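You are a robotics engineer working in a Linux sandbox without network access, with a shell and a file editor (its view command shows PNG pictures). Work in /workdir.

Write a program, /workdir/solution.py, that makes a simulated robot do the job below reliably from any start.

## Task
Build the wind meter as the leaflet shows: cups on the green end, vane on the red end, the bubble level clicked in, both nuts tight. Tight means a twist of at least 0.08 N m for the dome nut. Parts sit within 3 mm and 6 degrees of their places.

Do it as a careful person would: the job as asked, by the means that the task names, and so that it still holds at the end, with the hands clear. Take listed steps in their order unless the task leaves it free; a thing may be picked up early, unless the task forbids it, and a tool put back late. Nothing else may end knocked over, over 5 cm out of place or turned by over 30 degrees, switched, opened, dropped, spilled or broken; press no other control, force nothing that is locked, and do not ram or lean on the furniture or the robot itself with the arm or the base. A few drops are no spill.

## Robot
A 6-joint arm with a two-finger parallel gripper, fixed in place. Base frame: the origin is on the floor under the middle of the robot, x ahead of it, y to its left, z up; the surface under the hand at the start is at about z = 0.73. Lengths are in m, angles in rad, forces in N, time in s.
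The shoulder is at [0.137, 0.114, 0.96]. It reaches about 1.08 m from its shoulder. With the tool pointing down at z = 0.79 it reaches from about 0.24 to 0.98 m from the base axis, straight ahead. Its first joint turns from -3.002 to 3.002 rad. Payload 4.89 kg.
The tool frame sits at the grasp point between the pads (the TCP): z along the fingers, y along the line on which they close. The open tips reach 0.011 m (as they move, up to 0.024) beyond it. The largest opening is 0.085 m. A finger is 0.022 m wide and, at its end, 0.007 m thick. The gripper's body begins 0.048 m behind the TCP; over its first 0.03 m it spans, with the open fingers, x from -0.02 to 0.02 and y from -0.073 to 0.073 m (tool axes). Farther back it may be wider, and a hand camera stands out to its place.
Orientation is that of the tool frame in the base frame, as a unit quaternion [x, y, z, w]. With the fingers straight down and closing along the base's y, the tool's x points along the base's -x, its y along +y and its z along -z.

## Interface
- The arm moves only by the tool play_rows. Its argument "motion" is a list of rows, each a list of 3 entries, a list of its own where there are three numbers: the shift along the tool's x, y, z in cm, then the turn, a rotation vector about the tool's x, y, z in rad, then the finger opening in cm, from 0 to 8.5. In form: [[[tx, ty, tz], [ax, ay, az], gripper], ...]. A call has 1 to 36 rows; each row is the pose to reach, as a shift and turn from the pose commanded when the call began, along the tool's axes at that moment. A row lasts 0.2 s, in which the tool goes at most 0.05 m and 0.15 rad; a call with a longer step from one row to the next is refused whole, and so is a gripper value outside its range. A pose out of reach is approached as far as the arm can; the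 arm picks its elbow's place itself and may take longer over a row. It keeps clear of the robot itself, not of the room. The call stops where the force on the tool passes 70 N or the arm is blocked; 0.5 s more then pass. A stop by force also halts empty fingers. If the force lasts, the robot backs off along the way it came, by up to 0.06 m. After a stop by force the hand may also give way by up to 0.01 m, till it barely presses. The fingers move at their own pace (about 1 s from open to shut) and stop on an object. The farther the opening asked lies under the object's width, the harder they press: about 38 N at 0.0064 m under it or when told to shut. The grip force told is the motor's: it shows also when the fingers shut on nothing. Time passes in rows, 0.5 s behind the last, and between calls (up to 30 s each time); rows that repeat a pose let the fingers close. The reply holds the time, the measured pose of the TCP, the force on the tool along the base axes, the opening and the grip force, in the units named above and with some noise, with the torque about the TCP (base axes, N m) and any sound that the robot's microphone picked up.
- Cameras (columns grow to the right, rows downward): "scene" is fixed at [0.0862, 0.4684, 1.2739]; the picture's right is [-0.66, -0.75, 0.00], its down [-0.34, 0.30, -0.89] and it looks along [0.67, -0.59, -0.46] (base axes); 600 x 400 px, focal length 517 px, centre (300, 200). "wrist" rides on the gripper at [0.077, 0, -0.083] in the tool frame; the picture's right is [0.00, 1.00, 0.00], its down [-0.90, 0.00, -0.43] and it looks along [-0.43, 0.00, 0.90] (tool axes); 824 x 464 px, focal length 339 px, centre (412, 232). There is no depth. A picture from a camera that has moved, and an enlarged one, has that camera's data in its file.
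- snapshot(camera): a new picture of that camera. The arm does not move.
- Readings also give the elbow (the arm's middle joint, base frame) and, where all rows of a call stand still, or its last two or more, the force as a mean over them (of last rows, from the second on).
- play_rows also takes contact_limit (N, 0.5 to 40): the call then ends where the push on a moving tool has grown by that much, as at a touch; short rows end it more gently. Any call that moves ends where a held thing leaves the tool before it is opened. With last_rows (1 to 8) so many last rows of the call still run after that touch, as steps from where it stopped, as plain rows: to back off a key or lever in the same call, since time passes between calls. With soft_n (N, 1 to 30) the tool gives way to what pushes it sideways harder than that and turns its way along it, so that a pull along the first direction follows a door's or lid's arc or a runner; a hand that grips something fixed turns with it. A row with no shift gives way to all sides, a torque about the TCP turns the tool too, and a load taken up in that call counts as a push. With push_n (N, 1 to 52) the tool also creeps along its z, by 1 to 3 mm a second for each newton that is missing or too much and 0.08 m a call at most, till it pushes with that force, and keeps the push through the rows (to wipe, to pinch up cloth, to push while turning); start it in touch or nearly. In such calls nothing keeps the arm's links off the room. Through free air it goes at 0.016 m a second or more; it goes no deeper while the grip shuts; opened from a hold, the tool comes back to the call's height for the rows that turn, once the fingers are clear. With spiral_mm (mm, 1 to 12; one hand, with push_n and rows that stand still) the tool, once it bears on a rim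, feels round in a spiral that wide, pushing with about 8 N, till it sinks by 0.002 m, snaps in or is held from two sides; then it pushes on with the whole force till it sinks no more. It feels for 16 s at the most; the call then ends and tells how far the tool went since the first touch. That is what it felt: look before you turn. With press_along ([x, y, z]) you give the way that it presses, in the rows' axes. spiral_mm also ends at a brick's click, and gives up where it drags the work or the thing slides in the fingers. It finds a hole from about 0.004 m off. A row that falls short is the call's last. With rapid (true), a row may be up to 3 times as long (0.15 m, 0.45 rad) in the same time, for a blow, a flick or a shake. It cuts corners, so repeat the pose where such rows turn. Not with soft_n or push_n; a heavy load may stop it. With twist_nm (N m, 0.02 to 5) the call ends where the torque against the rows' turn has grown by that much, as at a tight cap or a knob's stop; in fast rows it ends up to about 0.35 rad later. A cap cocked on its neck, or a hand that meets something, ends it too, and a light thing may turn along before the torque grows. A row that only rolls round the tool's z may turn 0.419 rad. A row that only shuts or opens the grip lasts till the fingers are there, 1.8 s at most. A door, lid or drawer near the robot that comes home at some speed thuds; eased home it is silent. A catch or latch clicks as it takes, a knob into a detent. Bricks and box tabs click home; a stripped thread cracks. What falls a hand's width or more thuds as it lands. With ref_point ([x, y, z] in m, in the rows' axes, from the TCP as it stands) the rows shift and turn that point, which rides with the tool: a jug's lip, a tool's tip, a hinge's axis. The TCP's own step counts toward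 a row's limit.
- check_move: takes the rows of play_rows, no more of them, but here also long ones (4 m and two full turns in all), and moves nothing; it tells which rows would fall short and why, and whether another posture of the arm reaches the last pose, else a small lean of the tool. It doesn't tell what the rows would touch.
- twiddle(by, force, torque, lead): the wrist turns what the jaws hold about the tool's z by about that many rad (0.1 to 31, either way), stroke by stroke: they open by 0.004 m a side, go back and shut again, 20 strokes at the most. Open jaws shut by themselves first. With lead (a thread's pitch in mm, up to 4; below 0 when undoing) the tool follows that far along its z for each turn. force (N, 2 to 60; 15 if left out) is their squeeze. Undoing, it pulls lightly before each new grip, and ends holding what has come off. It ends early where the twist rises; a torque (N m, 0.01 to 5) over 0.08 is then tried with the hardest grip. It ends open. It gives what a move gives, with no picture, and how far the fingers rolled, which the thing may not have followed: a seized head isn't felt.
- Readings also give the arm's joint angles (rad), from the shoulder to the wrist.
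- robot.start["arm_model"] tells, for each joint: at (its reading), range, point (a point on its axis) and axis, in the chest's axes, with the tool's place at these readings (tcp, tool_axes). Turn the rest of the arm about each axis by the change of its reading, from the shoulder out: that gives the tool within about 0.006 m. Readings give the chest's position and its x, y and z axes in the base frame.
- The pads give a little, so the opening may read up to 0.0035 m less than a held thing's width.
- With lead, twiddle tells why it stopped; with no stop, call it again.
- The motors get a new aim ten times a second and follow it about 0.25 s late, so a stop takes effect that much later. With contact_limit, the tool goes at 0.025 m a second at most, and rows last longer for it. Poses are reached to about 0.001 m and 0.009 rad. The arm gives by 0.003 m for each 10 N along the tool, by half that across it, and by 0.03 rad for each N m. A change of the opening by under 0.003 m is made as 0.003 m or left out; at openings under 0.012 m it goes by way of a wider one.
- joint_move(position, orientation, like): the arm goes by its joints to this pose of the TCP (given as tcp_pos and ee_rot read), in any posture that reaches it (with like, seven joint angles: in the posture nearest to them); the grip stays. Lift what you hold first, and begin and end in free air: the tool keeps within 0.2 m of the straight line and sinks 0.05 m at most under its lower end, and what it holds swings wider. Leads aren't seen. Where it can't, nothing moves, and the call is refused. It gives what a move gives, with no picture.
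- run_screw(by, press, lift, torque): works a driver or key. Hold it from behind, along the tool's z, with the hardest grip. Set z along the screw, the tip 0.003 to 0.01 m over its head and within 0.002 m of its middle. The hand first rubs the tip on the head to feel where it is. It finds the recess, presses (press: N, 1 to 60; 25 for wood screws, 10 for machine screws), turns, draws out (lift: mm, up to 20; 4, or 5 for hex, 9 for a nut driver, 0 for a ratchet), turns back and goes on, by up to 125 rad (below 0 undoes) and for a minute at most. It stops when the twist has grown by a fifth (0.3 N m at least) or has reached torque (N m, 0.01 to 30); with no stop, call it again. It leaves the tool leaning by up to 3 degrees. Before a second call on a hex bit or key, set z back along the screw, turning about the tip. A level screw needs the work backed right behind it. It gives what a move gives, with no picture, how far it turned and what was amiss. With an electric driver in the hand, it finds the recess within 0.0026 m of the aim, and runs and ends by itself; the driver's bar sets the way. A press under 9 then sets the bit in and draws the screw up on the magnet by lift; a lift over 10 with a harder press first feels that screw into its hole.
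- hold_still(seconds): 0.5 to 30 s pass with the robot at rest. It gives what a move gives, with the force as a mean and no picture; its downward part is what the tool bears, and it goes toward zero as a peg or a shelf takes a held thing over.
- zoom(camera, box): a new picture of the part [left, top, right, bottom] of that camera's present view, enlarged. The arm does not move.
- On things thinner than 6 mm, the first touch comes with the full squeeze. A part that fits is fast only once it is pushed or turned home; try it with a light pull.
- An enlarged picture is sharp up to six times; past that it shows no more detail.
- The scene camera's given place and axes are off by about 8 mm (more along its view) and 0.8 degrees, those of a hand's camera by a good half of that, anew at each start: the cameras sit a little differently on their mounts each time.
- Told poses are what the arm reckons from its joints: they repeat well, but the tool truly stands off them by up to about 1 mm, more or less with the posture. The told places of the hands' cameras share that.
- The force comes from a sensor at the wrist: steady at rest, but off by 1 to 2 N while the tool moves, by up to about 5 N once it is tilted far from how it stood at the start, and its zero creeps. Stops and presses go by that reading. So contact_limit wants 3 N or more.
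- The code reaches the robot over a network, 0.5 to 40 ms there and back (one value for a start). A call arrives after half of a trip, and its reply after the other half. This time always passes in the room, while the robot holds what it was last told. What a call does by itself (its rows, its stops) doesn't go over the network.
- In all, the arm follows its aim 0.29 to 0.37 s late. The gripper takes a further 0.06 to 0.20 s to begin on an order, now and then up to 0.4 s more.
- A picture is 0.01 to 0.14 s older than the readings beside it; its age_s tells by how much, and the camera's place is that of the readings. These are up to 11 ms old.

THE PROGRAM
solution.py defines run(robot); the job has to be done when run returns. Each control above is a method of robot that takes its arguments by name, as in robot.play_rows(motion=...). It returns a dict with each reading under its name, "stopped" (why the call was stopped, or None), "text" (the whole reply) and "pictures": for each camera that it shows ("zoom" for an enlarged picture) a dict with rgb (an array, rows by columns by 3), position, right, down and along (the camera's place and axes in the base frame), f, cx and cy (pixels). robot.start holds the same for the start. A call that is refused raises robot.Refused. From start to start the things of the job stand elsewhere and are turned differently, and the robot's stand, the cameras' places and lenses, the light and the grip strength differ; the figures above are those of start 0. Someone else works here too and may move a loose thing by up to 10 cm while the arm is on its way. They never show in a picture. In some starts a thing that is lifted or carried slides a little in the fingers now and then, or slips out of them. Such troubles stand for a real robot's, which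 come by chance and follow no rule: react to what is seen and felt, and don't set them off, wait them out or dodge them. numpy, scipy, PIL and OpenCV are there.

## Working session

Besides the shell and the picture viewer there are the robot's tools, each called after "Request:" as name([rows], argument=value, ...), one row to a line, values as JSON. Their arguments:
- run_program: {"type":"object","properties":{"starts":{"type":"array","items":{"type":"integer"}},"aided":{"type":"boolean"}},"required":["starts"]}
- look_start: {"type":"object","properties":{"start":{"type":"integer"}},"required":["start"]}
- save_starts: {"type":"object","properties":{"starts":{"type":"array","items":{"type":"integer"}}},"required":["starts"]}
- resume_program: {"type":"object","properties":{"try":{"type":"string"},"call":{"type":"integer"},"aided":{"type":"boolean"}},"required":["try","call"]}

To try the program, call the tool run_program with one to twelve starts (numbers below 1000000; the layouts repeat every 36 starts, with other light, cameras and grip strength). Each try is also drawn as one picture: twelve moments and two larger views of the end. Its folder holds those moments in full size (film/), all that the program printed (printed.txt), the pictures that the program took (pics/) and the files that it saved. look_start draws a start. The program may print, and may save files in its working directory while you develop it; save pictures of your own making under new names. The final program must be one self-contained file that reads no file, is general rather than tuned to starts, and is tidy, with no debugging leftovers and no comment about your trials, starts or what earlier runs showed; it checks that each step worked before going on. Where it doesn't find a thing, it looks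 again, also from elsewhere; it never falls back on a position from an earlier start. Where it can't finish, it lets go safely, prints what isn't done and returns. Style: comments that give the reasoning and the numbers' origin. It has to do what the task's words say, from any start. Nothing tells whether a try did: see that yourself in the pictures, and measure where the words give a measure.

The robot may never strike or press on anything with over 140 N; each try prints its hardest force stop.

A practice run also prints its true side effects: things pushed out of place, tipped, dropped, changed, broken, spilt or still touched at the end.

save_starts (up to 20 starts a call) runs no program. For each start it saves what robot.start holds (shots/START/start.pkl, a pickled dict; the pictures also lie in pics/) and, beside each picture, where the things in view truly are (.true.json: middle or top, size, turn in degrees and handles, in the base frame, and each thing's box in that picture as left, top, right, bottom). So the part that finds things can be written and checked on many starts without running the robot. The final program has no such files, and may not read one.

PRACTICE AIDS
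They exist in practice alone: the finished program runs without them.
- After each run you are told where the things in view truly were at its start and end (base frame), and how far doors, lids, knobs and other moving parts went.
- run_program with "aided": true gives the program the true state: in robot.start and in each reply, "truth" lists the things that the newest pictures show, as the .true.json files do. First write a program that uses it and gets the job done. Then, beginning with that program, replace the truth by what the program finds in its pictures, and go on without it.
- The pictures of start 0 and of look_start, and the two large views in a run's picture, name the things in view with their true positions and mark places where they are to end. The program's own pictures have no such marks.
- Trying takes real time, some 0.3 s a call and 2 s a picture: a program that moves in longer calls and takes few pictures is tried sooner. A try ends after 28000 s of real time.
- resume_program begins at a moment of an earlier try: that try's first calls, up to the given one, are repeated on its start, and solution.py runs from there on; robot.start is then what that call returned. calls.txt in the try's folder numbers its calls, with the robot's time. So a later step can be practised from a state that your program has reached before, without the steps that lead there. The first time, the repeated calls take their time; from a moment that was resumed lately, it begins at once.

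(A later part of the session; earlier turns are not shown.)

```bash
cd /workdir/dev; sed -n 1,400p p8_job.py
```

```text
# ----------------------------------------------------------------------------------------
# The job
# ----------------------------------------------------------------------------------------

TIGHT = 0.14    # N m; the 0.08 asked for, and room for the wrist's sensor to read high
LEVEL_HEIGHT = 51.7 * MM


class End:
    """One end of the cross arm: its shaft, and the heights in mm at which its parts come to sit."""

    def __init__(self, offset, top, heights, sockets):
        self.offset, self.top = offset, top * MM
        self.heights = {shape: height * MM for shape, height in heights.items()}
        self.sockets = sockets      # what goes into the hub, by the socket's angle
        self.filled = {}
        self.tip = None             # where the shaft's tip is
        self.measured = False       # whether its height has been seen too
        self.parts = []

    def part(self, *shapes):
        return next((part for part in self.parts if part.shape in shapes), None)

    @property
    def rotor(self):
        """The hub and what stands in its sockets."""
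        return [part for part in self.parts if part.shape in HUBS + PEGGED]

    def seat(self, shape):
        return shift(self.tip + (self.heights[shape] - self.top) * Z)

    def free_sockets(self, shape):
        return [angle for angle, kind in self.sockets.items() if kind is shape and angle not in self.filled]


def socket_at(angle):
    """A part's place in a hub's frame."""
    return turn(angle * Z) @ shift([SOCKET_RADIUS, 0, HUB_FACE + STEM_HALF])


def about(point, angle):
    return shift(point) @ turn(angle * Z) @ shift(-point)


class Job(Hands):
    def __init__(self, robot):
        super().__init__(robot)
        self.green = End(GREEN, 135.6, {SPEED_SENSOR: 51.5, TALL_HOUSING: 51.8, BEARING: 98.4, CUP_HUB: 104.5,
                                        VANE_HUB: 104.5, NUT: 126.6}, {angle * DEG: CUP for angle in (0, 120, 240)})
        self.red = End(RED, 113.6, {DIRECTION_SENSOR: 51.5, SHORT_HOUSING: 51.8, BEARING: 76.4, VANE_HUB: 82.5,
                                    CUP_HUB: 82.5, NUT: 104.6}, {np.pi: TAIL, 0.0: POINTER})
        self.ends = self.green, self.red
        self.fitted = []

    # Keeping track

    @property
    def cross_arm(self):
        return self.all(CROSS_ARM)[0]

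    @property
    def north(self):
        """The way that the arrow on the cross arm points."""
        return heading(self.red.tip - self.green.tip)

    @property
    def loose(self):
        return [thing for thing in self.things if thing.shape in PARTS and thing not in self.fitted]

    @property
    def wanted(self):
        """The parts that should be lying about."""
        shapes = list(PARTS)
        for thing in self.fitted + [self.held] * bool(self.held):
            shapes.remove(thing.shape)
        return shapes

    def level_seat(self):
        return shift(np.mean([end.tip + (LEVEL_HEIGHT - end.top) * Z for end in self.ends], 0))

    def loose_parts(self, shape):
        """Those of a shape: first any that the cups will overhang, then lying ones, which like a free hub."""
        found = [thing for thing in self.loose if thing.shape is shape]
        sure = [thing for thing in found if thing.score > SURE]
        if not sure and (not found or shape in self.astray):
            sure = self.hunt(shape)
        found = sure or found
        if not found:
            raise Trouble(f"the {shape.name} is not in sight")
        return sorted(found, key=lambda part: (min(length((part.place[:3, 3] - self.green.tip)[:2]), 0.16),
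                                               part.place[2, 2] > 0.9, -self.space(part).tree.query(part.middle)[0]))

    def take_stock(self, views):
        plan = self.plan_of(views)
        self.things = take_stock(plan, FIXTURES, [])
        if not self.all(CROSS_ARM):
            raise Trouble("the cross arm is not in sight")
        self.things += take_stock(plan, PARTS, self.things)
        self.things += [Thing(BEARING_STAND, raised(t.place, -ORIGIN_HEIGHT[BEARING])) for t in self.all(BEARING)]
        for end in self.ends:
            end.tip = apply(self.cross_arm.place @ end.offset, end.top * Z)
        print("   stock", len(self.things), [(t.shape.name[:9], round(t.score, 2)) for t in self.things if t.score < 0.45])    #DEV

    def find_everything(self):
        views = self.first_views = self.first_survey()
        self.take_stock(views)
        if not any(self.calibrate_on(bearing, views)
                   for bearing in sorted(self.all(BEARING), key=lambda thing: length(thing.middle - self.arm.base))):
            raise Trouble("the camera could not be squared up")
        self.take_stock(views)
        if len(self.loose) < len(PARTS):
            self.survey_again(20 * DEG)

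    def survey_again(self, slant=0.0):
        """Find all things anew that are not fitted. Gives the views."""
        views = self.overview(slant)
        for found in take_stock(self.plan_of(views), FIXTURES, []):
            for known in self.all(found.shape) or [found]:
                if found.shape is CROSS_ARM:
                    # Once the housings are on, its two ends look alike.
                    place = found.place @ turn((found.place[:3, 0] @ known.place[:3, 0] < 0) * np.pi * Z)
                    if length(apply(place, CROSS_ARM.skin) - known.points).max() > 4 * MM:
                        self.move_assembly(place @ inverse(known.place))
                    for end in self.ends:
                        miss = (apply(place, end.offset[:3, 3]) - end.tip) * (1, 1, 0)
                        if length(miss) > 5 * MM:
                            self.note_tip(end, end.tip + miss)
                else:
                    self.things = [thing for thing in self.things if thing is not known] + [found]
        kept = [thing for thing in self.things if thing not in self.loose]
        plan = self.plan_of(views, [self.cross_arm] + self.fitted)
        self.things = kept + take_stock(plan, self.wanted, [t for t in kept if t.shape is not BEARING_STAND], self.refuted)
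        print("   again", len(self.loose), "of", len(self.wanted), [(t.shape.name[:9], round(t.score, 2)) for t in self.loose if t.score < 0.45])    #DEV
        return views

    def move_assembly(self, change):
        for thing in [self.cross_arm] + self.fitted:
            thing.place = change @ thing.place
        for end in self.ends:
            end.tip = apply(change, end.tip)

    def note_tip(self, end, tip):
        for part in end.parts:
            part.place = shift(tip - end.tip) @ part.place
        end.tip = tip
        middle = (self.green.tip + self.red.tip) / 2
        self.cross_arm.place = shift([*middle[:2], MAT_TOP]) @ turn(self.north * Z)

    def note_turn(self, end, angle):
        for part in end.rotor:
            part.place = about(end.tip, angle) @ part.place

    def note_fitted(self, part, seat, end):
        part.place, part.score = seat, 1.0
        self.fitted.append(part)
        end.parts.append(part)

    def note_loose(self, part, end):
        self.fitted.remove(part)
        self.astray.append(part.shape)
        end.parts.remove(part)
        end.filled = {angle: other for angle, other in end.filled.items() if other is not part}

    def find_tip(self, end, near):
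        """Look at a shaft's tip, and a bearing that sits on it: twice, unless its height is known."""
        place, views = shift(end.tip), []
        shape = assembled("tip", [(SHAFT_TIP, SAME)] + [(BEARING, inverse(place) @ part.place) for part in end.parts
                                                         if part.shape is BEARING and part.middle[2] > end.tip[2] - 12 * MM])
        points = apply(place, shape.skin[shape.skin[:, 2] > -9 * MM])
        for slant in (0,) if end.measured else (30 * DEG, 0):
            views.append(self.look_at([self.cross_arm] + end.parts, points, near, slant, views, distance=0.14))
            views[-1].covers = end.rotor[:1]
            place = locate_tip(views[-1], shape, place)
        place, met = fit(views, shape, place, slack([3, 3, 0.1 if end.measured else 2], 0.01), 0.6 * MM * len(views))
        print("   tip", round(met, 2), show(place)[:3], "moved", (place[:3, 3] - end.tip) / MM); tile("tip", views, shape, place)    #DEV
        if met < 0.5:
            raise Trouble("the tip of a shaft is not where it was")
        end.measured = True
        self.note_tip(end, place[:3, 3])

    def find_rotor(self, end, near):
        """Look from two sides at a hub, which may have turned on its shaft. Gives the views."""
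        hub, views = end.rotor[0], []
        top = end.part(NUT) or Thing(SHAFT_TIP, shift(end.tip))
        whole = assembled("rotor", [(part.shape, inverse(hub.place) @ part.place) for part in end.rotor + [top]])
        place, points = hub.place, hub.middle + 1.4 * (hub.points - hub.middle)
        for slant in (0, 35 * DEG):
            views.append(self.look_at([self.cross_arm] + end.parts, points, near, slant, views))
            if len(views) == 1:
                place = locate(views, whole, place, 6 * MM, 60 * DEG if hub.shape is CUP_HUB else np.pi)[0]
        place, met = locate(views, whole, place, 2 * MM, 4 * DEG)
        if len(end.filled) < len(end.sockets):
            # Parts droop in their sockets, so the hub alone gives the last tenths.
            for view in views:
                view.covers = [Thing(part.shape, place @ inverse(hub.place) @ part.place) for part in end.rotor[1:]]
            place, met = fit(views, hub.shape, place, slack([2, 2, 0.5], [0.05, 0.05, 3]))
        print("   rotor", round(met, 2), show(place), "moved", show(inverse(hub.place) @ place)); tile("rotor", views, hub.shape if len(end.filled) < len(end.sockets) else whole, place)    #DEV
        if met < 0.3:
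            raise Trouble(f"the {hub.shape.name} is not where it was")
        self.note_turn(end, heading(place[:3, 0]) - heading(hub.place[:3, 0]))
        self.note_tip(end, end.tip + (place[:3, 3] - hub.place[:3, 3]) * (1, 1, 0))
        return views

    def find_dropped(self, part):
        """Whether a part that slipped out just over its shaft, socket or seat has dropped in there."""
        shape = part.shape
        seats = [(self.level_seat(), 3 * MM, None, None)] * (shape is LEVEL)
        for end in self.ends:
            seats += [(end.rotor[0].place @ socket_at(angle), 5 * MM, end, angle) for angle in end.free_sockets(shape)]
            if shape in end.heights:
                lowest = shift(end.tip - 5 * MM * Z) if shape in (BEARING, NUT) else end.seat(shape)
                seats.append((lowest, end.tip[2] + 6 * MM - lowest[2, 3], end, None))
        seat, travel, end, socket = min(seats, key=lambda entry: length((entry[0] - part.place)[:2, 3]))
        if length((seat - part.place)[:2, 3]) > 10 * MM:
            return False
        if shape in PEGGED:
            end.filled[socket] = part
            self.note_fitted(part, seat, end)
            self.check_plugged(end, socket, part)
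            return True
        middle = shift(seat[:3, 3] + travel / 2 * Z) @ turn(heading(part.place[:3, 0]) * Z)
        places = spread(middle, (shift, Z, travel / 2 + MM, MM), (shift, X, 3 * MM, MM), (shift, Y, 3 * MM, MM))
        points, views = np.r_[apply(places[0], shape.skin), apply(places[-1], shape.skin)], []
        near = shift(part.middle + 50 * MM * Z) @ pointing_down(self.arm.bearing(part.middle))
        for slant in (35 * DEG, 10 * DEG):
            views.append(self.look_at([part, self.cross_arm] + self.fitted, points, near, slant, views))
        place, met = search(views, shape, places[rate_places(views, shape, places, MM).argmax()],
                            slack(1, [3, 3, 12 if shape in HUBS else 0.01]))
        print("   dropped", shape.name, round(met, 2), show(inverse(seat) @ place)); tile("dropped %.2f" % met, views, shape, place)    #DEV
        if met < 0.42:
            return False
        part.place, part.score = shift(place[:3, 3]) @ turn(heading(place[:3, 0]) * Z), 1.0
        if end:
            self.note_fitted(part, part.place, end)
        return True

    def over(self, end):
        return shift(end.tip + 60 * MM * Z) @ pointing_down(self.arm.bearing(end.tip))

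    # Moves that several steps share

    def plan_pick(self, shape, grips, seats, travel, spared=()):
        """A part that can be taken to one of the seats, its grip and the seat's number."""
        for _ in range(5):
            parts = self.loose_parts(shape)
            for part in parts:
                self.inspect(part)
                choice = (shape in PEGGED or part.place[2, 2] > 0.99) and self.choose_grip(part, grips, seats, travel, spared)
                if choice:
                    return part, *choice
            overhanging = [end for end in self.ends for other in end.rotor[1:]
                           if length((other.points - parts[0].middle)[:, :2]).min() < 0.09]
            if overhanging and self.holders(parts[0]):
                self.turn_rotor(overhanging[0], 45 * DEG)
                raise Trouble(f"the {overhanging[0].rotor[0].shape.name} had to be turned out of the way")
            if not any(self.lay_nearer(part) for part in parts):
                self.drag_clear(parts[0])
                self.survey_again()
        raise Trouble(f"there is no room to take the {shape.name}")

    def carry(self, shape, grips, ends, seat, travel, yaws=YAWS):
        """Take a round part, unless it is in the hand already, and hold it just over its way in.

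        seat is a function, as the cross arm is looked at on the way. Gives the place aimed at.
        """
        if self.held and self.held.shape is not shape:
            self.put_aside()
        if not self.held:
            self.take(*self.plan_pick(shape, grips, [(seat() @ turn(yaw * Z), 0) for yaw in yaws], travel)[:2])
        turned = turn(yaws[self.choose_seat([seat() @ turn(yaw * Z) for yaw in yaws], travel)] * Z)
        for end in ends:
            self.find_tip(end, self.hand_for(raised(seat() @ turned, travel + 20 * MM)))
        place = seat() @ turned
        self.go(self.hand_for(raised(place, travel + 15 * MM)))
        self.check_held()
        self.arm.settle(self.hand_for(raised(place, travel + 3 * MM)))
        return place

    def slide_down(self, shape, grips, end, seat, yaws=YAWS):
        """Carry a part to a shaft that it slides on freely, and lower it to its seat. Gives that."""
        travel = max(end.tip[2] - seat()[2, 3], 0)
        place = self.carry(shape, grips, [end], seat, travel, yaws)
        # The rows are short where the bore meets the tip and, 10 mm on, the step at the thread's end.
        bore = travel - 20 * MM * (shape in (TALL_HOUSING, SHORT_HOUSING))
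        stages = (bore + 3 * MM, 3 * MM), (max(bore - 16 * MM, 5 * MM), 1.5 * MM), (5 * MM, 3 * MM), (-5 * MM, 1 * MM)
        self.lower(place, stages, 2 * MM, bore - 3 * MM, self.north)
        return place

    def take_back(self, part, end, grips):
        """Take hold of a part that has dropped onto a shaft."""
        seat = raised(part.place, end.seat(part.shape)[2, 3] - part.place[2, 3])
        choice = self.choose_grip(part, grips, [(seat, 0)], end.tip[2] - seat[2, 3])
        if not choice:
            raise Trouble(f"there is no room to take the {part.shape.name}")
        self.grasp(part, choice[0])
        self.note_loose(part, end)

    def push(self, height, hardest, end=None, sound=None):
        """Push down toward a height, 2.5 mm or about 5 N at a time. Gives how far short the tool stayed.

        A thing that slid is home, or caught, once it stands 16 N more. The cross arm starts to
        tip at 8 N on an end, 65 mm outside its foot; aiming inward holds it up by its shaft.
        """
        arm = self.arm
        arm.move(rest=2)
        start, first, force, sliding = arm.aim, arm.place[:3, 3], 0.0, np.inf
        inward = unit((self.cross_arm.middle - end.tip) * (1, 1, 0)) if end else np.zeros(3)
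        depth, step, tipped = 0.0, 2.5 * MM, 0.0
        for _ in range(40):
            before, depth = arm.place[2, 3], depth + step
            lever = 65 * MM / (before - MAT_TOP - 20 * MM)
            tipped += max((first - arm.place[:3, 3]) @ inward - 1.2 * MM, 0)
            aside = (max(force - 4, 0) * lever / STIFFNESS + min(tipped, 4 * MM)) * inward
            stopped = arm.move(shift(aside - depth * Z) @ start, step=5 * MM, rest=2)
            force, short, gone = arm.force[2] - arm.zero[2], arm.place[2, 3] - height, before - arm.place[2, 3]
            print("      push %.1f" % (short / MM), arm.force - arm.zero, (arm.place[:3, 3] - first) @ inward / MM, arm.width, re.findall("ft_torque: (.*)", arm.told)[-1:])    #DEV
            slides = gone > 0.7 * step and force > 8
            step, sliding = 5 * MM if slides and short > 11 * MM else 2.5 * MM, force if slides else sliding
            if stopped or force > min(hardest, sliding + 16) or short < -3 * MM or (sound and sound in arm.told):
                break
        self.ease(raised(start, arm.place[2, 3] - first[2] + 0.5 * MM))
        return short

    def ease(self, aim):
        """Take the load off: rise while the cross arm springs back, then follow it if its foot has slid."""
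        arm = self.arm
        for _ in range(7):
            arm.move(aim, step=5 * MM, rest=2)
            load = arm.force - arm.zero
            print("      eased", load, arm.place[:3, 3] / MM, arm.width)    #DEV
            if load[2] > 2.5:
                aim = raised(aim, (load[2] - 1) / STIFFNESS)
            elif length(load[:2]) > 2:
                aim = shift(load * (1, 1, 0) / (1.4 * STIFFNESS)) @ aim
            else:
                return

    def tips_over(self, top, clear):
        """Bring the shut fingertips clear above top, whose y is the line to close on. Gives the hand on it."""
        arm = self.arm
        hands = [top @ pads_on(0, yaw, 0, 0, 0) for yaw in (0, np.pi)]
        hands = [hand for hand in hands if arm.solve(raised(hand, clear)) is not None]
        if not hands:
            raise Trouble("there is no room to press")
        hand = min(hands, key=lambda h: abs(arm.solve(raised(h, clear))[5] - arm.joints[5]))
        self.go(raised(hand, clear), 0)
        return hand

    def press_with_tips(self, hand, hardest, end=None, sound=None):
        """From above, touch what stands at hand, push on it and come back up."""
        arm = self.arm
        clear = arm.aim[2, 3] - hand[2, 3]
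        arm.settle(raised(hand, clear))
        arm.feel(-(clear + 2 * MM) * Z, step=2 * MM)
        print("   tips touch %.1f" % ((arm.place[2, 3] - hand[2, 3]) / MM), arm.width)    #DEV
        short = self.push(hand[2, 3], hardest, end, sound)
        self.rise(clear - short)
        return short

    def turn_rotor(self, end, angle):
        """Turn a hub on its shaft by its rim. The pads sit 6 mm toward a socket, clear of the other two."""
        arm, hub, space = self.arm, end.rotor[0], self.space(*end.rotor)
        width = HOLDS[hub.shape][0] * MM
        options = []
        for socket, yaw, lean in itertools.product(end.sockets, (0, np.pi), LEANS[:5]):
            hand = hub.place @ turn(socket * Z) @ shift(6 * MM * X) @ pads_on(7 * MM, yaw, lean, width, 0)
            path = [about(hub.place[:3, 3], share * angle) @ hand for share in np.linspace(0, 1, 13)]
            joints = [arm.solve(raised(hand, 40 * MM)) for hand in path]
            if (all(j is not None for j in joints) and np.abs(np.diff(joints, axis=0)).max() < 1
                    and min(hand_gap(path[0], width + PLAY, part.points) for part in end.rotor) > 1.5 * MM
                    and min(space.gap(hand, width + PLAY) for hand in path) > 1.5 * MM):
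                options.append((10 * abs(lean) + abs(joints[0][5] - arm.joints[5]), path))
        if not options:
            raise Trouble(f"the {hub.shape.name} cannot be turned")
        path = min(options, key=lambda option: option[0])[1]
        self.go(raised(path[0], 40 * MM), width + PLAY)
        arm.move(raised(path[0], 28 * MM))
        if not arm.feel(-28 * MM * Z, step=3 * MM):
            arm.grip(width - SQUEEZE)
            arm.move(*path[1:], rest=2, twist_nm=0.3)
            print("   turned", np.degrees(angle), arm.width, arm.force, re.findall("ft_torque.*", arm.told)[-2:])    #DEV
            self.note_turn(end, heading(arm.place[:3, 1]) - heading(path[0][:3, 1]))
            arm.grip(width + PLAY)
        self.rise(path[0][2, 3] + 40 * MM - arm.aim[2, 3])

    # The steps

    def bring_near(self):
        """Slide the cross arm in a little if the fingers cannot point straight down over a shaft."""
        arm, cross_arm, width = self.arm, self.cross_arm, 28 * MM

        def in_reach(change, spare=5 * MM):
            change = shift(spare * level_way(arm.bearing(cross_arm.middle))) @ change
            tips = [apply(change, end.tip) for end in self.ends]
            return all(arm.solve(shift(tip + 63 * MM * Z) @ pointing_down(arm.bearing(tip))) is not None for tip in tips)

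        if in_reach(SAME):
            return
```

```bash
cd /workdir/dev; sed -n 400,770p p8_job.py; cat p9_run.py; cat e13.py; cat t34.py; cat rp.py
```

```text
            return
        space, middle, inward = self.space(cross_arm), cross_arm.place[:3, 3], arm.bearing(cross_arm.middle) + np.pi
        # It stays within 4 cm and 24 degrees of where it stood.
        moves = sorted(itertools.product(np.arange(0, 41, 5) * MM, np.arange(-75, 76, 25) * DEG, np.arange(-24, 25, 3) * DEG),
                       key=lambda move: length(np.divide(move, (50 * MM, 10, 30 * DEG))))
        hands = [cross_arm.place @ pads_on(38 * MM, yaw, lean, width, 0) for lean in LEANS[:3] for yaw in (0, np.pi)]
        for way, veer, turned in moves:
            changes = [shift(share * way * level_way(inward + veer)) @ about(middle, share * turned) for share in (0, 0.5, 1)]
            if in_reach(changes[-1], 8 * MM) and all(
                    space.tree.query(apply(change, cross_arm.points))[0].min() > 4 * MM for change in changes[1:]):
                hand = next((hand for hand in hands if arm.solve(raised(hand, 40 * MM)) is not None
                             and all(space.gap(change @ hand, width + PLAY) > 4 * MM for change in changes)), None)
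                if hand is not None:
                    break
        else:
            raise Trouble("there is no room to bring the cross arm within reach")
        print("   bring", way, np.degrees([veer, turned]))    #DEV
        self.go(raised(hand, 40 * MM), width + PLAY)
        arm.move(raised(hand, 22 * MM))
        if arm.feel(-22 * MM * Z, step=3 * MM) or abs(arm.grip(width - SQUEEZE) - width) > 3 * MM:
            arm.grip(width + PLAY)
            self.rise(30 * MM)
            raise Trouble("the fingers missed the cross arm")
        before = arm.place
        arm.move(raised(hand, 2 * MM), raised(changes[-1] @ hand, 2 * MM), changes[-1] @ hand, step=4 * MM, rest=2)
        print("   dragged", show(inverse(changes[-1] @ hand) @ arm.place), arm.force)    #DEV
        self.move_assembly(changes[-1] if length((arm.place - changes[-1] @ before)[:3, 3]) < 3 * MM else SAME)
        arm.grip(width + PLAY)
        self.rise(40 * MM)
        self.first_views = self.survey_again()
        if not in_reach(SAME, 2 * MM):
            raise Trouble("the cross arm did not come within reach")

    def click_level_in(self):
        arm = self.arm
        for _ in range(3):
            place = self.carry(LEVEL, round_grips(LEVEL), self.ends, self.level_seat, 3 * MM)
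            arm.told = ""
            self.push(self.hand_for(place)[2, 3] + 1.5 * MM, 45, sound="snap")
            level = self.let_go(25 * MM)
            if "snap" not in arm.told:
                # The fingers may slide along it before it clicks; their tips cannot.
                level.place = raised(place, 1.5 * MM)
                self.inspect(level)
                if length((level.place - place)[:2, 3]) > 3 * MM:
                    continue
                hand = self.tips_over(raised(self.cross_arm.place, place[2, 3] + 12 * MM - MAT_TOP), 12 * MM)
                if self.press_with_tips(raised(hand, -0.5 * MM), 55, sound="snap") > 1 * MM and "snap" not in arm.told:
                    continue
            level.place = place
            self.fitted.append(level)
            return
        raise Trouble("the bubble level does not click in")

    def slide_on(self, shape, end):
        """Sensors, housings and hubs slide freely down their shaft, so one that was dropped on it may be home."""
        dropped = end.part(shape)
        if dropped:
            if dropped.place[2, 3] < end.seat(shape)[2, 3] + 2 * MM:
                return
            self.take_back(dropped, end, round_grips(shape))
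            self.draw_off(end)
        yaws = {VANE_HUB: [self.north], CUP_HUB: self.arm.bearing(end.tip) + np.array([90, 210, 330]) * DEG}.get(shape, YAWS)
        seat = self.slide_down(shape, round_grips(shape), end, lambda: end.seat(shape), yaws)
        self.note_fitted(self.let_go(end.top - end.heights[shape] + 15 * MM), seat, end)

    def start_bearing(self, end):
        """Press a bearing onto the tip with 11 N.

        If the hand gives sooner, the bearing either slides on easily or has missed the tip and rolls between the pads.
        """
        arm, travel = self.arm, end.top - end.heights[BEARING]
        place = self.carry(BEARING, round_grips(BEARING, LEANS[:3]), [end], lambda: raised(end.seat(BEARING), travel - MM), MM)
        arm.feel(-7 * MM * Z)
        if self.push(arm.place[2, 3] + 0.5 * MM, 11, end) < -3 * MM:
            view = self.look_in_hand(BEARING, arm.place @ self.held.place)
            seen, met = search([view], BEARING, view.hand @ self.held.place, slack([1, 1, 2], [12, 12, 0.01]))
            print("   started", round(met, 2), show(seen), show(inverse(view.hand @ self.held.place) @ seen)); tile("started", [view], BEARING, seen)    #DEV
            if met > 0.4 and seen[2, 2] < np.cos(15 * DEG):     # on the shaft it tilts by about 6 degrees at most
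                self.held.place, self.fit_to_use, end.measured = inverse(view.hand) @ seen, False, False
                self.rise(20 * MM)
                raise Misfit("the ball bearing has missed the tip of its shaft")
        self.note_fitted(self.let_go(18 * MM), place, end)

    def press_bearing_on(self, end, drift):
        """It takes up to 30 N all the way: more than the pads hold, and a fingertip would cock it.

        So it is only started on the tip, and then driven home with the other end's hub.
        """
        if end.part(drift):
            self.take_back(end.part(drift), end, BOSS_GRIPS)
            self.lift_from_bearing(end)
        elif end.part(BEARING):
            self.find_tip(end, self.over(end))
        else:
            self.start_bearing(end)
        bearing = end.part(BEARING)
        for tries in range(5):
            height = self.bearing_height(end)
            if height < 1.5 * MM:
                bearing.place = end.seat(BEARING)
                return
            if height < 4.5 * MM and tries % 2:
                self.put_aside()
                self.centre_housing(end)
            self.slide_down(drift, BOSS_GRIPS, end, lambda: raised(end.seat(BEARING), height + 6 * MM))
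            self.drive(end)
            self.lift_from_bearing(end)
        raise Trouble("the ball bearing is not home")

    def drive(self, end):
        """Push a bearing down with the hub that rests on it.

        Until the shaft has entered the hub, only friction of about 0.3 passes the inward force
        on, and a tight bearing needs up to 0.5. So the hub first leans: by the 6 degrees of the
        bearing's play, more if that gains little. The strokes are too short to tip the cross arm far.
        """
        arm, lean, leaning, before = self.arm, 6 * DEG, 0.0, np.inf
        axis = unit(np.cross(self.cross_arm.middle - end.tip, Z))
        for _ in range(8):
            face = apply(arm.place, self.held.place[:3, 3])
            threaded = face[2] < end.tip[2] - 3 * MM
            if face[2] > before - 2 * MM:
                lean = min(lean + 3 * DEG, 12 * DEG)
            for angle in lean * np.array([0] if threaded else [1, 0.7, 0.4, 0]):
                hand = shift(face) @ turn((angle - leaning) * axis) @ shift(-face) @ arm.aim
                if arm.solve(hand) is not None:
                    break
            arm.move(hand)
            print("   stroke", threaded, np.degrees(angle), (face - end.tip) / MM)    #DEV
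            leaning, before = angle, face[2]
            stroke = face[2] - 6 * MM - end.seat(BEARING)[2, 3] if threaded else 2 * MM
            self.push(arm.place[2, 3] - stroke, 48, end)
            if threaded:
                return
        self.ease(shift(face) @ turn(-leaning * axis) @ shift(-face) @ arm.aim)

    def lift_from_bearing(self, end):
        end.part(BEARING).place = place = shift(apply(self.arm.place @ self.held.place, -6 * MM * Z))
        end.tip = np.r_[place[:2, 3], end.tip[2]]
        self.draw_off(end)
        self.find_tip(end, self.arm.aim)

    def draw_off(self, end):
        """Lift the held part off its shaft.

        A push leaves it strained between the pads, so it would bind, and 3 N would lift the
        cross arm with it. Letting go for a moment sets it square.
        """
        arm, low, width = self.arm, raised(self.arm.aim, 0.5 * MM), self.arm.opening + SQUEEZE
        height = max(end.tip[2] - (arm.place @ self.held.place)[2, 3], 0) + 12 * MM
        count = int(height / (6 * MM)) + 1
        for aside in [np.zeros(3)] + ASIDE[:4]:
            arm.move(low, step=2 * MM)
            arm.loaded = False
            arm.move(shift(aside) @ low, opening=width + 5 * MM, rest=4)
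            arm.grip(width - SQUEEZE)
            arm.loaded = True
            for _ in range(count):
                self.rise(height / count, rest=2)
                print("      drawn", arm.force - arm.zero, arm.width)    #DEV
                if arm.force[2] < arm.zero[2] - 2.5:
                    break
            else:
                return
        arm.move(raised(low, height), step=2 * MM)

    def bearing_height(self, end):
        """How far a bearing stands over its seat. Under load the arm's own height tells that too loosely."""
        bearing, seat, travel = end.part(BEARING), end.seat(BEARING), end.top - end.heights[BEARING]
        points = np.r_[apply(seat, BEARING.skin), apply(raised(seat, travel), BEARING.skin)]
        view = self.look_at([self.cross_arm] + end.parts, points, self.arm.aim, 35 * DEG)
        places = spread(raised(seat, travel / 2), (shift, Z, travel / 2 + 1 * MM, 0.5 * MM))
        place = places[rate_places([view], BEARING, places, 0.8 * MM).argmax()]
        if place[2, 3] < seat[2, 3] + travel / 2:
            place[:2, 3] = fit([view], SHAFT_TIP, shift(end.tip), slack([1, 1, 0.05], 0.01))[0][:2, 3]
        bearing.place, met = fit([view], BEARING, place, slack([0.2, 0.2, 2], 0.01))
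        print("   bearing", round(met, 2), show(inverse(seat) @ bearing.place)); tile("bearing", [view], BEARING, bearing.place)    #DEV
        if met < 0.4:
            self.note_loose(bearing, end)
            raise Trouble("the ball bearing did not stay on its shaft")
        return bearing.place[2, 3] - seat[2, 3]

    def centre_housing(self, end):
        """A housing has more play on its shaft than the bearing has in its recess, whose rim may so be in the way."""
        arm, housing = self.arm, end.part(TALL_HOUSING, SHORT_HOUSING)
        space, (width, tips) = self.space(*end.parts), np.array(HOLDS[housing.shape]) * MM
        hands = [housing.place @ pads_on(tips, yaw, lean, width) for yaw in YAWS for lean in LEANS[:3]]
        hand = max(hands, key=lambda hand: self.merit(space, hand, width, 50 * MM, MAT_TOP) + 9 * abs(hand[2, 2]))
        self.go(raised(hand, 65 * MM), width + PLAY)
        if not arm.feel(-65 * MM * Z, step=4 * MM):
            arm.grip(width - SQUEEZE)
            if self.rub(self.north, -2 * MM):
                arm.move(hand, step=1 * MM)
            arm.grip(width + PLAY)
        self.rise(hand[2, 3] + 65 * MM - arm.aim[2, 3])
        self.find_tip(end, arm.aim)

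    def plug_in(self, shape, end, count=1):
        """Stand a cup, the tail or the pointer in a socket, unless so many are there already."""
        if sum(part.shape is shape for part in end.parts) < count:
            self.stand_in_socket(shape, end)
        else:
            self.find_rotor(end, self.over(end))
        self.check_plugged(end, *list(end.filled.items())[-1])

    def stand_in_socket(self, shape, end):
        arm, hub = self.arm, end.rotor[0]
        free = end.free_sockets(shape)
        if not self.held:
            turns = np.arange(-180, 180, 15) * DEG
            options = list(itertools.product(free, turns))
            seats = [(hub.place @ socket_at(angle + turned), (3 + abs(turned)) * bool(turned)) for angle, turned in options]
            # The hub may be turned first, so its other parts count as they stand to the socket.
            others = np.concatenate([apply(inverse(socket_at(free[0])) @ socket_at(angle), kind.skin)
                                     for angle, kind in end.sockets.items() if angle != free[0]])
            grips = [grip for grip in stem_grips(shape) if hand_gap(grip.hand, grip.width + PLAY, others) > 3 * MM]
            part, grip, number = self.plan_pick(shape, grips, seats, 2 * PEG_DEPTH, end.rotor[1:])
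            if options[number][1]:
                self.turn_rotor(end, options[number][1])
                self.inspect(part)
            self.take(part, grip)
        angle = free[self.choose_seat([hub.place @ socket_at(angle) for angle in free], 2 * PEG_DEPTH)]
        self.find_rotor(end, self.hand_for(raised(hub.place @ socket_at(angle), 40 * MM)))
        seat = hub.place @ socket_at(angle)
        self.go(self.hand_for(raised(seat, 32 * MM)))
        self.check_held()
        arm.settle(self.hand_for(raised(seat, PEG_DEPTH + 5 * MM)))
        # Once the peg's 1.2 mm chamfer is in, the hub turns with it until the two squares agree.
        self.lower(seat, ((-4 * MM, 1 * MM),), 4.5 * MM, PEG_DEPTH - 0.5 * MM, heading(seat[:3, 1]))
        end.filled[angle] = self.let_go(30 * MM)
        self.note_fitted(end.filled[angle], seat, end)

    def check_plugged(self, end, angle, part):
        """A part's play lets it droop by some 5 degrees, which lifts its head by 1 mm, until the nut is on."""
        hub = end.rotor[0]
        for _ in range(2):
            try:
                self.inspect(part, [2, 4, 6])
            except Trouble:
                self.note_loose(part, end)
                raise
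            seen, part.place = part.place, hub.place @ socket_at(angle)
            self.note_turn(end, wrap(heading(seen[:3, 0]) - heading(part.place[:3, 0])))
            off = inverse(part.place) @ seen
            print("   sits", show(off))    #DEV
            if length(off[:2, 3]) < 3.5 * MM and off[2, 3] < 2.5 * MM and off[2, 2] > np.cos(11 * DEG):
                return
            self.press_with_tips(self.tips_over(part.place @ shift([4 * MM, 0, STEM_HALF]), 22 * MM), 10, end)
        raise Trouble(f"the {part.shape.name} does not sit in its socket")

    def align(self, end):
        """Turn a rotor as the leaflet draws it: a cup toward the middle, the pointer along the arrow."""
        hub = end.rotor[0]
        for _ in range(3):
            self.find_rotor(end, self.over(end))
            angle = wrap(self.north - heading(hub.place[:3, 0]), 2 * np.pi / (3 if hub.shape is CUP_HUB else 1))
            print("   off north %.1f" % np.degrees(angle))    #DEV
            if abs(angle) < 3 * DEG:
                return
            self.turn_rotor(end, angle)

    def screw_nut_on(self, end):
        """The thread takes six turns, after which the twist rises."""
        arm, width, travel = self.arm, HOLDS[NUT][0] * MM, end.top - end.heights[NUT]
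        if not end.part(NUT):
            seat = self.carry(NUT, round_grips(NUT, LEANS[:1]), [end], lambda: end.seat(NUT), travel)
            arm.feel(-9 * MM * Z)
            print("   nut touch", show(inverse(seat) @ arm.place @ self.held.place))    #DEV
            arm.move(raised(arm.aim, -1.5 * MM))
            self.things.append(self.held)
            self.note_fitted(self.held, raised(seat, 6 * MM), end)
            self.held, arm.loaded = None, False
        else:
            hand = shift(end.part(NUT).place[:3, 3]) @ pads_on(3 * MM, arm.bearing(end.tip), 0, width)
            self.go(raised(hand, 25 * MM), width + PLAY)
            if arm.feel(-25 * MM * Z, step=3 * MM):
                self.rise(25 * MM)
                raise Trouble("the fingers met something at a dome nut")
        nut, turned, stopped = end.part(NUT), 0.0, None
        for _ in range(6):
            rolled, stopped = arm.twiddle(min(31, 52 - turned), TIGHT)
            turned += rolled
            if stopped or turned > 48:
                break
        arm.grip(max(arm.width, width + PLAY))
        self.rise(30 * MM)
        nut.place = end.seat(NUT)
        views = self.find_rotor(end, self.over(end))
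        places = spread(raised(end.seat(NUT), 3 * MM), (shift, Z, 5 * MM, 0.3 * MM))
        nut.place, met = fit(views, NUT, places[rate_places(views, NUT, places, 0.3 * MM).argmax()], slack([1, 1, 1], 0.01))
        print("   nut", round(met, 2), round(turned, 1), stopped, show(inverse(end.seat(NUT)) @ nut.place)); tile("nut", views, NUT, nut.place)    #DEV
        if met < 0.3:
            self.note_loose(nut, end)
            raise Trouble("a dome nut did not stay on its shaft")
        if "twist" not in (stopped or "") or nut.place[2, 3] - end.seat(NUT)[2, 3] > 2 * MM:
            raise Trouble("a dome nut is not tight")

    def steps(self):
        """The leaflet's steps, in its order."""
        green, red = self.ends
        return [("find the parts", self.find_everything),
                ("bring the cross arm within reach", self.bring_near),
                ("click the bubble level in", self.click_level_in),
                ("put the speed sensor on", self.slide_on, SPEED_SENSOR, green),
                ("put the direction sensor on", self.slide_on, DIRECTION_SENSOR, red),
                ("put the tall housing on", self.slide_on, TALL_HOUSING, green),
                ("put the short housing on", self.slide_on, SHORT_HOUSING, red),
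                ("press the green end's bearing on", self.press_bearing_on, green, VANE_HUB),
                ("press the red end's bearing on", self.press_bearing_on, red, CUP_HUB),
                ("put the cup hub on", self.slide_on, CUP_HUB, green),
                ("put the vane hub on", self.slide_on, VANE_HUB, red),
                ("plug the first cup in", self.plug_in, CUP, green, 1),
                ("plug the second cup in", self.plug_in, CUP, green, 2),
                ("plug the third cup in", self.plug_in, CUP, green, 3),
                ("plug the tail in", self.plug_in, TAIL, red),
                ("plug the pointer in", self.plug_in, POINTER, red),
                ("turn the cups as drawn", self.align, green),
                ("turn the vane as drawn", self.align, red),
                ("screw the green end's nut tight", self.screw_nut_on, green),
                ("screw the red end's nut tight", self.screw_nut_on, red)]

    def attempt(self, step, *arguments):
        """Do a step, and again after a trouble. The bench is looked over from a new side each time."""
        last = None
        for slant in np.array([0, 0, 20, -12, 10, 0, 20, -12]) * DEG:
            try:
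                if last:
                    self.recover(last, slant)
                return step(*arguments)
            except (Trouble, self.arm.robot.Refused) as trouble:
                print(f"Trouble: {trouble}")
                last = trouble
        raise Trouble(last)

    def recover(self, trouble, slant):
        """Make sure of what is in doubt. A part that is still held gets one more try, and is then taken afresh."""
        arm, part = self.arm, self.held
        if part:
            # One that is on a shaft or in a socket is best left there.
            origin = apply(arm.place, part.place[:3, 3])
            sunk = max(end.tip[2] - origin[2] if length((end.tip - origin)[:2]) < 17 * MM else 0 for end in self.ends)
            if sunk > 0 or not arm.holding:
                self.astray.append(part.shape)
                if self.find_dropped(self.let_go(sunk + 15 * MM)):
                    return
        if self.all(CROSS_ARM) and not (self.held and isinstance(trouble, Misfit)):
            self.survey_again(slant)
        if not self.fit_to_use:
            self.put_aside()
        self.fit_to_use = False

    def put_aside(self):
        if self.held and self.arm.holding:
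            places = self.spare_places(self.held)
            self.set_down(places[self.choose_seat([place for place, _ in places], 10 * MM, [cost for _, cost in places])][0])

    def withdraw(self):
        """Lay down what the hand still holds, and stand clear of the work."""
        self.put_aside()
        spot = self.arm.base + 0.45 * level_way(heading(self.arm.place[:3, 3] - self.arm.base)) + 0.07 * Z
        self.go(shift(spot) @ pointing_down(self.arm.bearing(spot)))


def run(robot):
    job = Job(robot)
    steps = job.steps()
    try:
        while steps:
            job.attempt(*steps[0][1:])
            print(f"Done: {steps.pop(0)[0]}.")
        print("The wind meter is built.")
    except Trouble as trouble:
        print(f"Giving up, as {trouble}. Not done: {'; '.join(step[0] for step in steps)}.")
    try:
        job.withdraw()
    except (Trouble, robot.Refused) as trouble:
        print(f"The hand stays where it is, as {trouble}.")

NAMES={LEVEL:'level',SPEED_SENSOR:'speed',DIRECTION_SENSOR:'direction',TALL_HOUSING:'tall',SHORT_HOUSING:'short',BEARING:'ball bearing',CUP_HUB:'cup hub',VANE_HUB:'vane hub',CUP:'wind cup',TAIL:'tail',POINTER:'pointer',NUT:'nut'}
class Spy2(Spy):
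    seen={}
    def __getattr__(s,k):
        g=Spy.__getattr__(s,k)
        def h(**kw):
            r=g(**kw)
            if k=='zoom':
                t=r.get('truth') or []
                if isinstance(t,dict): t=sum((v if isinstance(v,list) else v.get('things',[]) for v in t.values()),[])
                for x in t:
                    if isinstance(x,dict) and 'centre' in x: Spy2.seen[x['name'],tuple(np.round(x['centre'],3).tolist())]=s.n
            return r
        return h
class Tester(Job):
    others=[]
    @property
    def loose(s): return Job.loose.fget(s)
    def loose_parts(s,shape):
        hidden=[t for t in s.things if t.shape is shape and any(length(t.middle-o)<.012 for o in s.others)]
        found=[t for t in s.loose if t.shape is shape and t not in hidden]; sure=[t for t in found if t.score>SURE]
        if not sure and (not found or shape in s.astray): sure=s.hunt(shape)
        found=sure or found
        if not found: raise Trouble(f"the {shape.name} is not in sight")
        return found
    def find_dropped(s,part): return False
    def pick(s,shape):
        if s.held and s.held.shape is not shape: s.put_aside()
        if s.held: return
        end=s.green if shape in s.green.heights or shape is CUP else s.red
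        if shape in PEGGED:
            seats=[(end.seat(CUP_HUB)@socket_at(a),0) for a in YAWS[::2]]; s.take(*s.plan_pick(shape,stem_grips(shape),seats,2*PEG_DEPTH)[:2])
        else:
            seat=s.level_seat() if shape is LEVEL else end.seat(shape)
            s.take(*s.plan_pick(shape,round_grips(shape,LEANS[:1 if shape is NUT else 3 if shape is BEARING else 9]),[(seat@turn(y*Z),0) for y in YAWS],10*MM if shape in(LEVEL,BEARING) else end.tip[2]-seat[2,3])[:2])
    def throw(s,shape,kind,rng):
        arm=s.arm; space=s.space()
        for _ in range(60):
            end=s.ends[rng.integers(2)]; rack=s.all((CUP_RACK,VANE_RACK)[rng.integers(2)])[0]
            p={'rail':apply(rack.place,[rng.uniform(-.018,.018),rng.uniform(-.05,.05),0]),'rack':apply(rack.place,[rng.uniform(.02,.07),rng.uniform(-.05,.05),0]),
               'foot':s.cross_arm.middle+rng.uniform(.02,.05)*level_way(rng.uniform(0,7)),'beam':apply(s.cross_arm.place,[rng.uniform(-.09,.09),rng.uniform(-.01,.01),0]),
               'shaft':end.tip+rng.uniform(.012,.035)*level_way(rng.uniform(0,7)),'near':end.tip+rng.uniform(.04,.09)*level_way(rng.uniform(0,7))}[kind]
            p=np.r_[p[:2],rng.uniform(.865,.90)]; now=arm.place@s.held.place
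            goal=shift(p-apply(now,shape.middle))@arm.aim
            if space.gap(goal,arm.width,arm.flipped)>.006: break
        s.go(goal,flipped=arm.flipped); o=arm.opening; print('DROP',shape.name,kind,show(arm.place@s.held.place),'call',arm.robot.n); arm.loaded=False
        arm.move(opening=arm.width+8*MM,rest=4); arm.grip(o); arm.loaded=True
    def attempt(s,step,*a,last=None):
        for slant in np.array([0,0,20,-12,10])[bool(last):]*DEG:
            try:
                if last: s.recover(last,slant)
                return step(*a)
            except (Trouble,s.arm.robot.Refused) as t: print(f'Trouble: {t}'); last=t
        raise Trouble(last)
def run(robot):
    spy=Spy2(robot); job=Tester(spy); key=int(abs(robot.start['tcp_pos'][1])*1e4); rng=np.random.default_rng(key+SEED)
    order=ORDERS[min(ORDERS,key=lambda k:abs(k-robot.start['tcp_pos'][1]))]
    try:
        job.attempt(job.find_everything); job.attempt(job.bring_near)
        for shape,kinds in order:
            print('##',shape.name,'call',spy.n,'t',spy.clock,'wall',round(time.monotonic()-T0)); job.others=[]; job.arm.told=''
            try: job.attempt(job.pick,shape)
            except Trouble as e: print('RESULT not picked',shape.name,e); continue
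            job.others=[t.middle for t in job.things if t.shape is shape]
            for kind in kinds.split():
                try: job.throw(shape,kind,rng)
                except Trouble as e: print('throw failed',e)
                n0,t0,tr=spy.n,time.monotonic(),TROUBLES[0]; save_state(job)
                try: job.attempt(job.pick,shape,last=Trouble('dropped')); res='ok'
                except Trouble as e: res='LOST '+str(e)
                where=[k[1] for k,n in Spy2.seen.items() if n>n0 and NAMES[shape] in k[0]]
                print('RESULT',shape.name,kind,res,'troubles',TROUBLES[0]-tr,'calls',n0,spy.n,'wall',round(time.monotonic()-t0),where[:4])
                if res!='ok': break
            try: job.put_aside()
            except Trouble as e:
                print('put aside failed',e)
                try: job.recover(e,0); job.put_aside()
                except Trouble as e: print('again',e)
    except Trouble as e: print('GAVE UP',e)
    except Cap: _print('CAP'); return
    except Exception: print(traceback.format_exc()); _print('CRASH'); return
MAXTROUBLE=80; MAXWALL=2700; MAXCALLS=3000; SEED=0
ORDERS={-.381:[(CUP_HUB,'rail foot'),(NUT,'rail shaft'),(BEARING,'rack foot'),(TAIL,'near'),(SHORT_HOUSING,'rail'),(CUP,'foot rail'),(SPEED_SENSOR,'beam'),(LEVEL,'rail'),(POINTER,'beam'),(VANE_HUB,'shaft'),(TALL_HOUSING,'near')],
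        -.1288:[(VANE_HUB,'rail beam'),(CUP,'beam shaft'),(BEARING,'rail shaft'),(POINTER,'rack'),(TALL_HOUSING,'rack'),(NUT,'foot rack'),(CUP_HUB,'shaft rack'),(DIRECTION_SENSOR,'rail'),(TAIL,'foot'),(LEVEL,'foot'),(SHORT_HOUSING,'near')]}
exec(open('/workdir/dev/rp.py').read())
job=replay('038_start25',25)
vs=[job.view(n) for n in range(405,416,2)]; job.overview=lambda *a: vs
job.things=[t for t in job.things if t.shape is not CUP_HUB]
looks=iter([vs[5],vs[0]]*9); job.look_at=lambda *a,**k: next(looks)
t=time.time(); r=job.hunt(CUP_HUB); print(r and show(r[0].place),time.time()-t)
for p,m in locate_anyhow.fits: print(round(m,2),show(p),sum(len(v.outline(CUP_HUB,p,9999)[0]) for v in (vs[5],vs[0])))
"""rebuild a Job's first survey from the pictures of a run"""
exec(open('/workdir/dev/tl.py').read())
import builtins
def tile(*a,**k): pass
def dump_held(*a): pass
def replay(run,s):
    class Rb:
        class Refused(Exception): pass
        start=start_of(s)
    job=Job(Rb()); fs=sorted(zooms(run),key=lambda f:int(os.path.basename(f).split('_')[0])); it=iter(fs)
    def zoom(box=None):
        d=load(next(it)); hand=told_camera(d)@inverse(job.eye.mount); job.arm.place=hand; job.arm.aim=hand.copy(); return View(d,job.eye.correction,hand,.085)
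    job.eye.zoom=zoom; job.go=lambda *a,**k: None; job.eye.centre_on_tool=lambda h: None
    job.find_everything()
    job.view=lambda n: (lambda d: View(d,job.eye.correction,told_camera(d)@inverse(job.eye.mount),.085))(load(f'/workdir/runs/{run}/pics/{n:03d}_zoom.png'))
    return job
```

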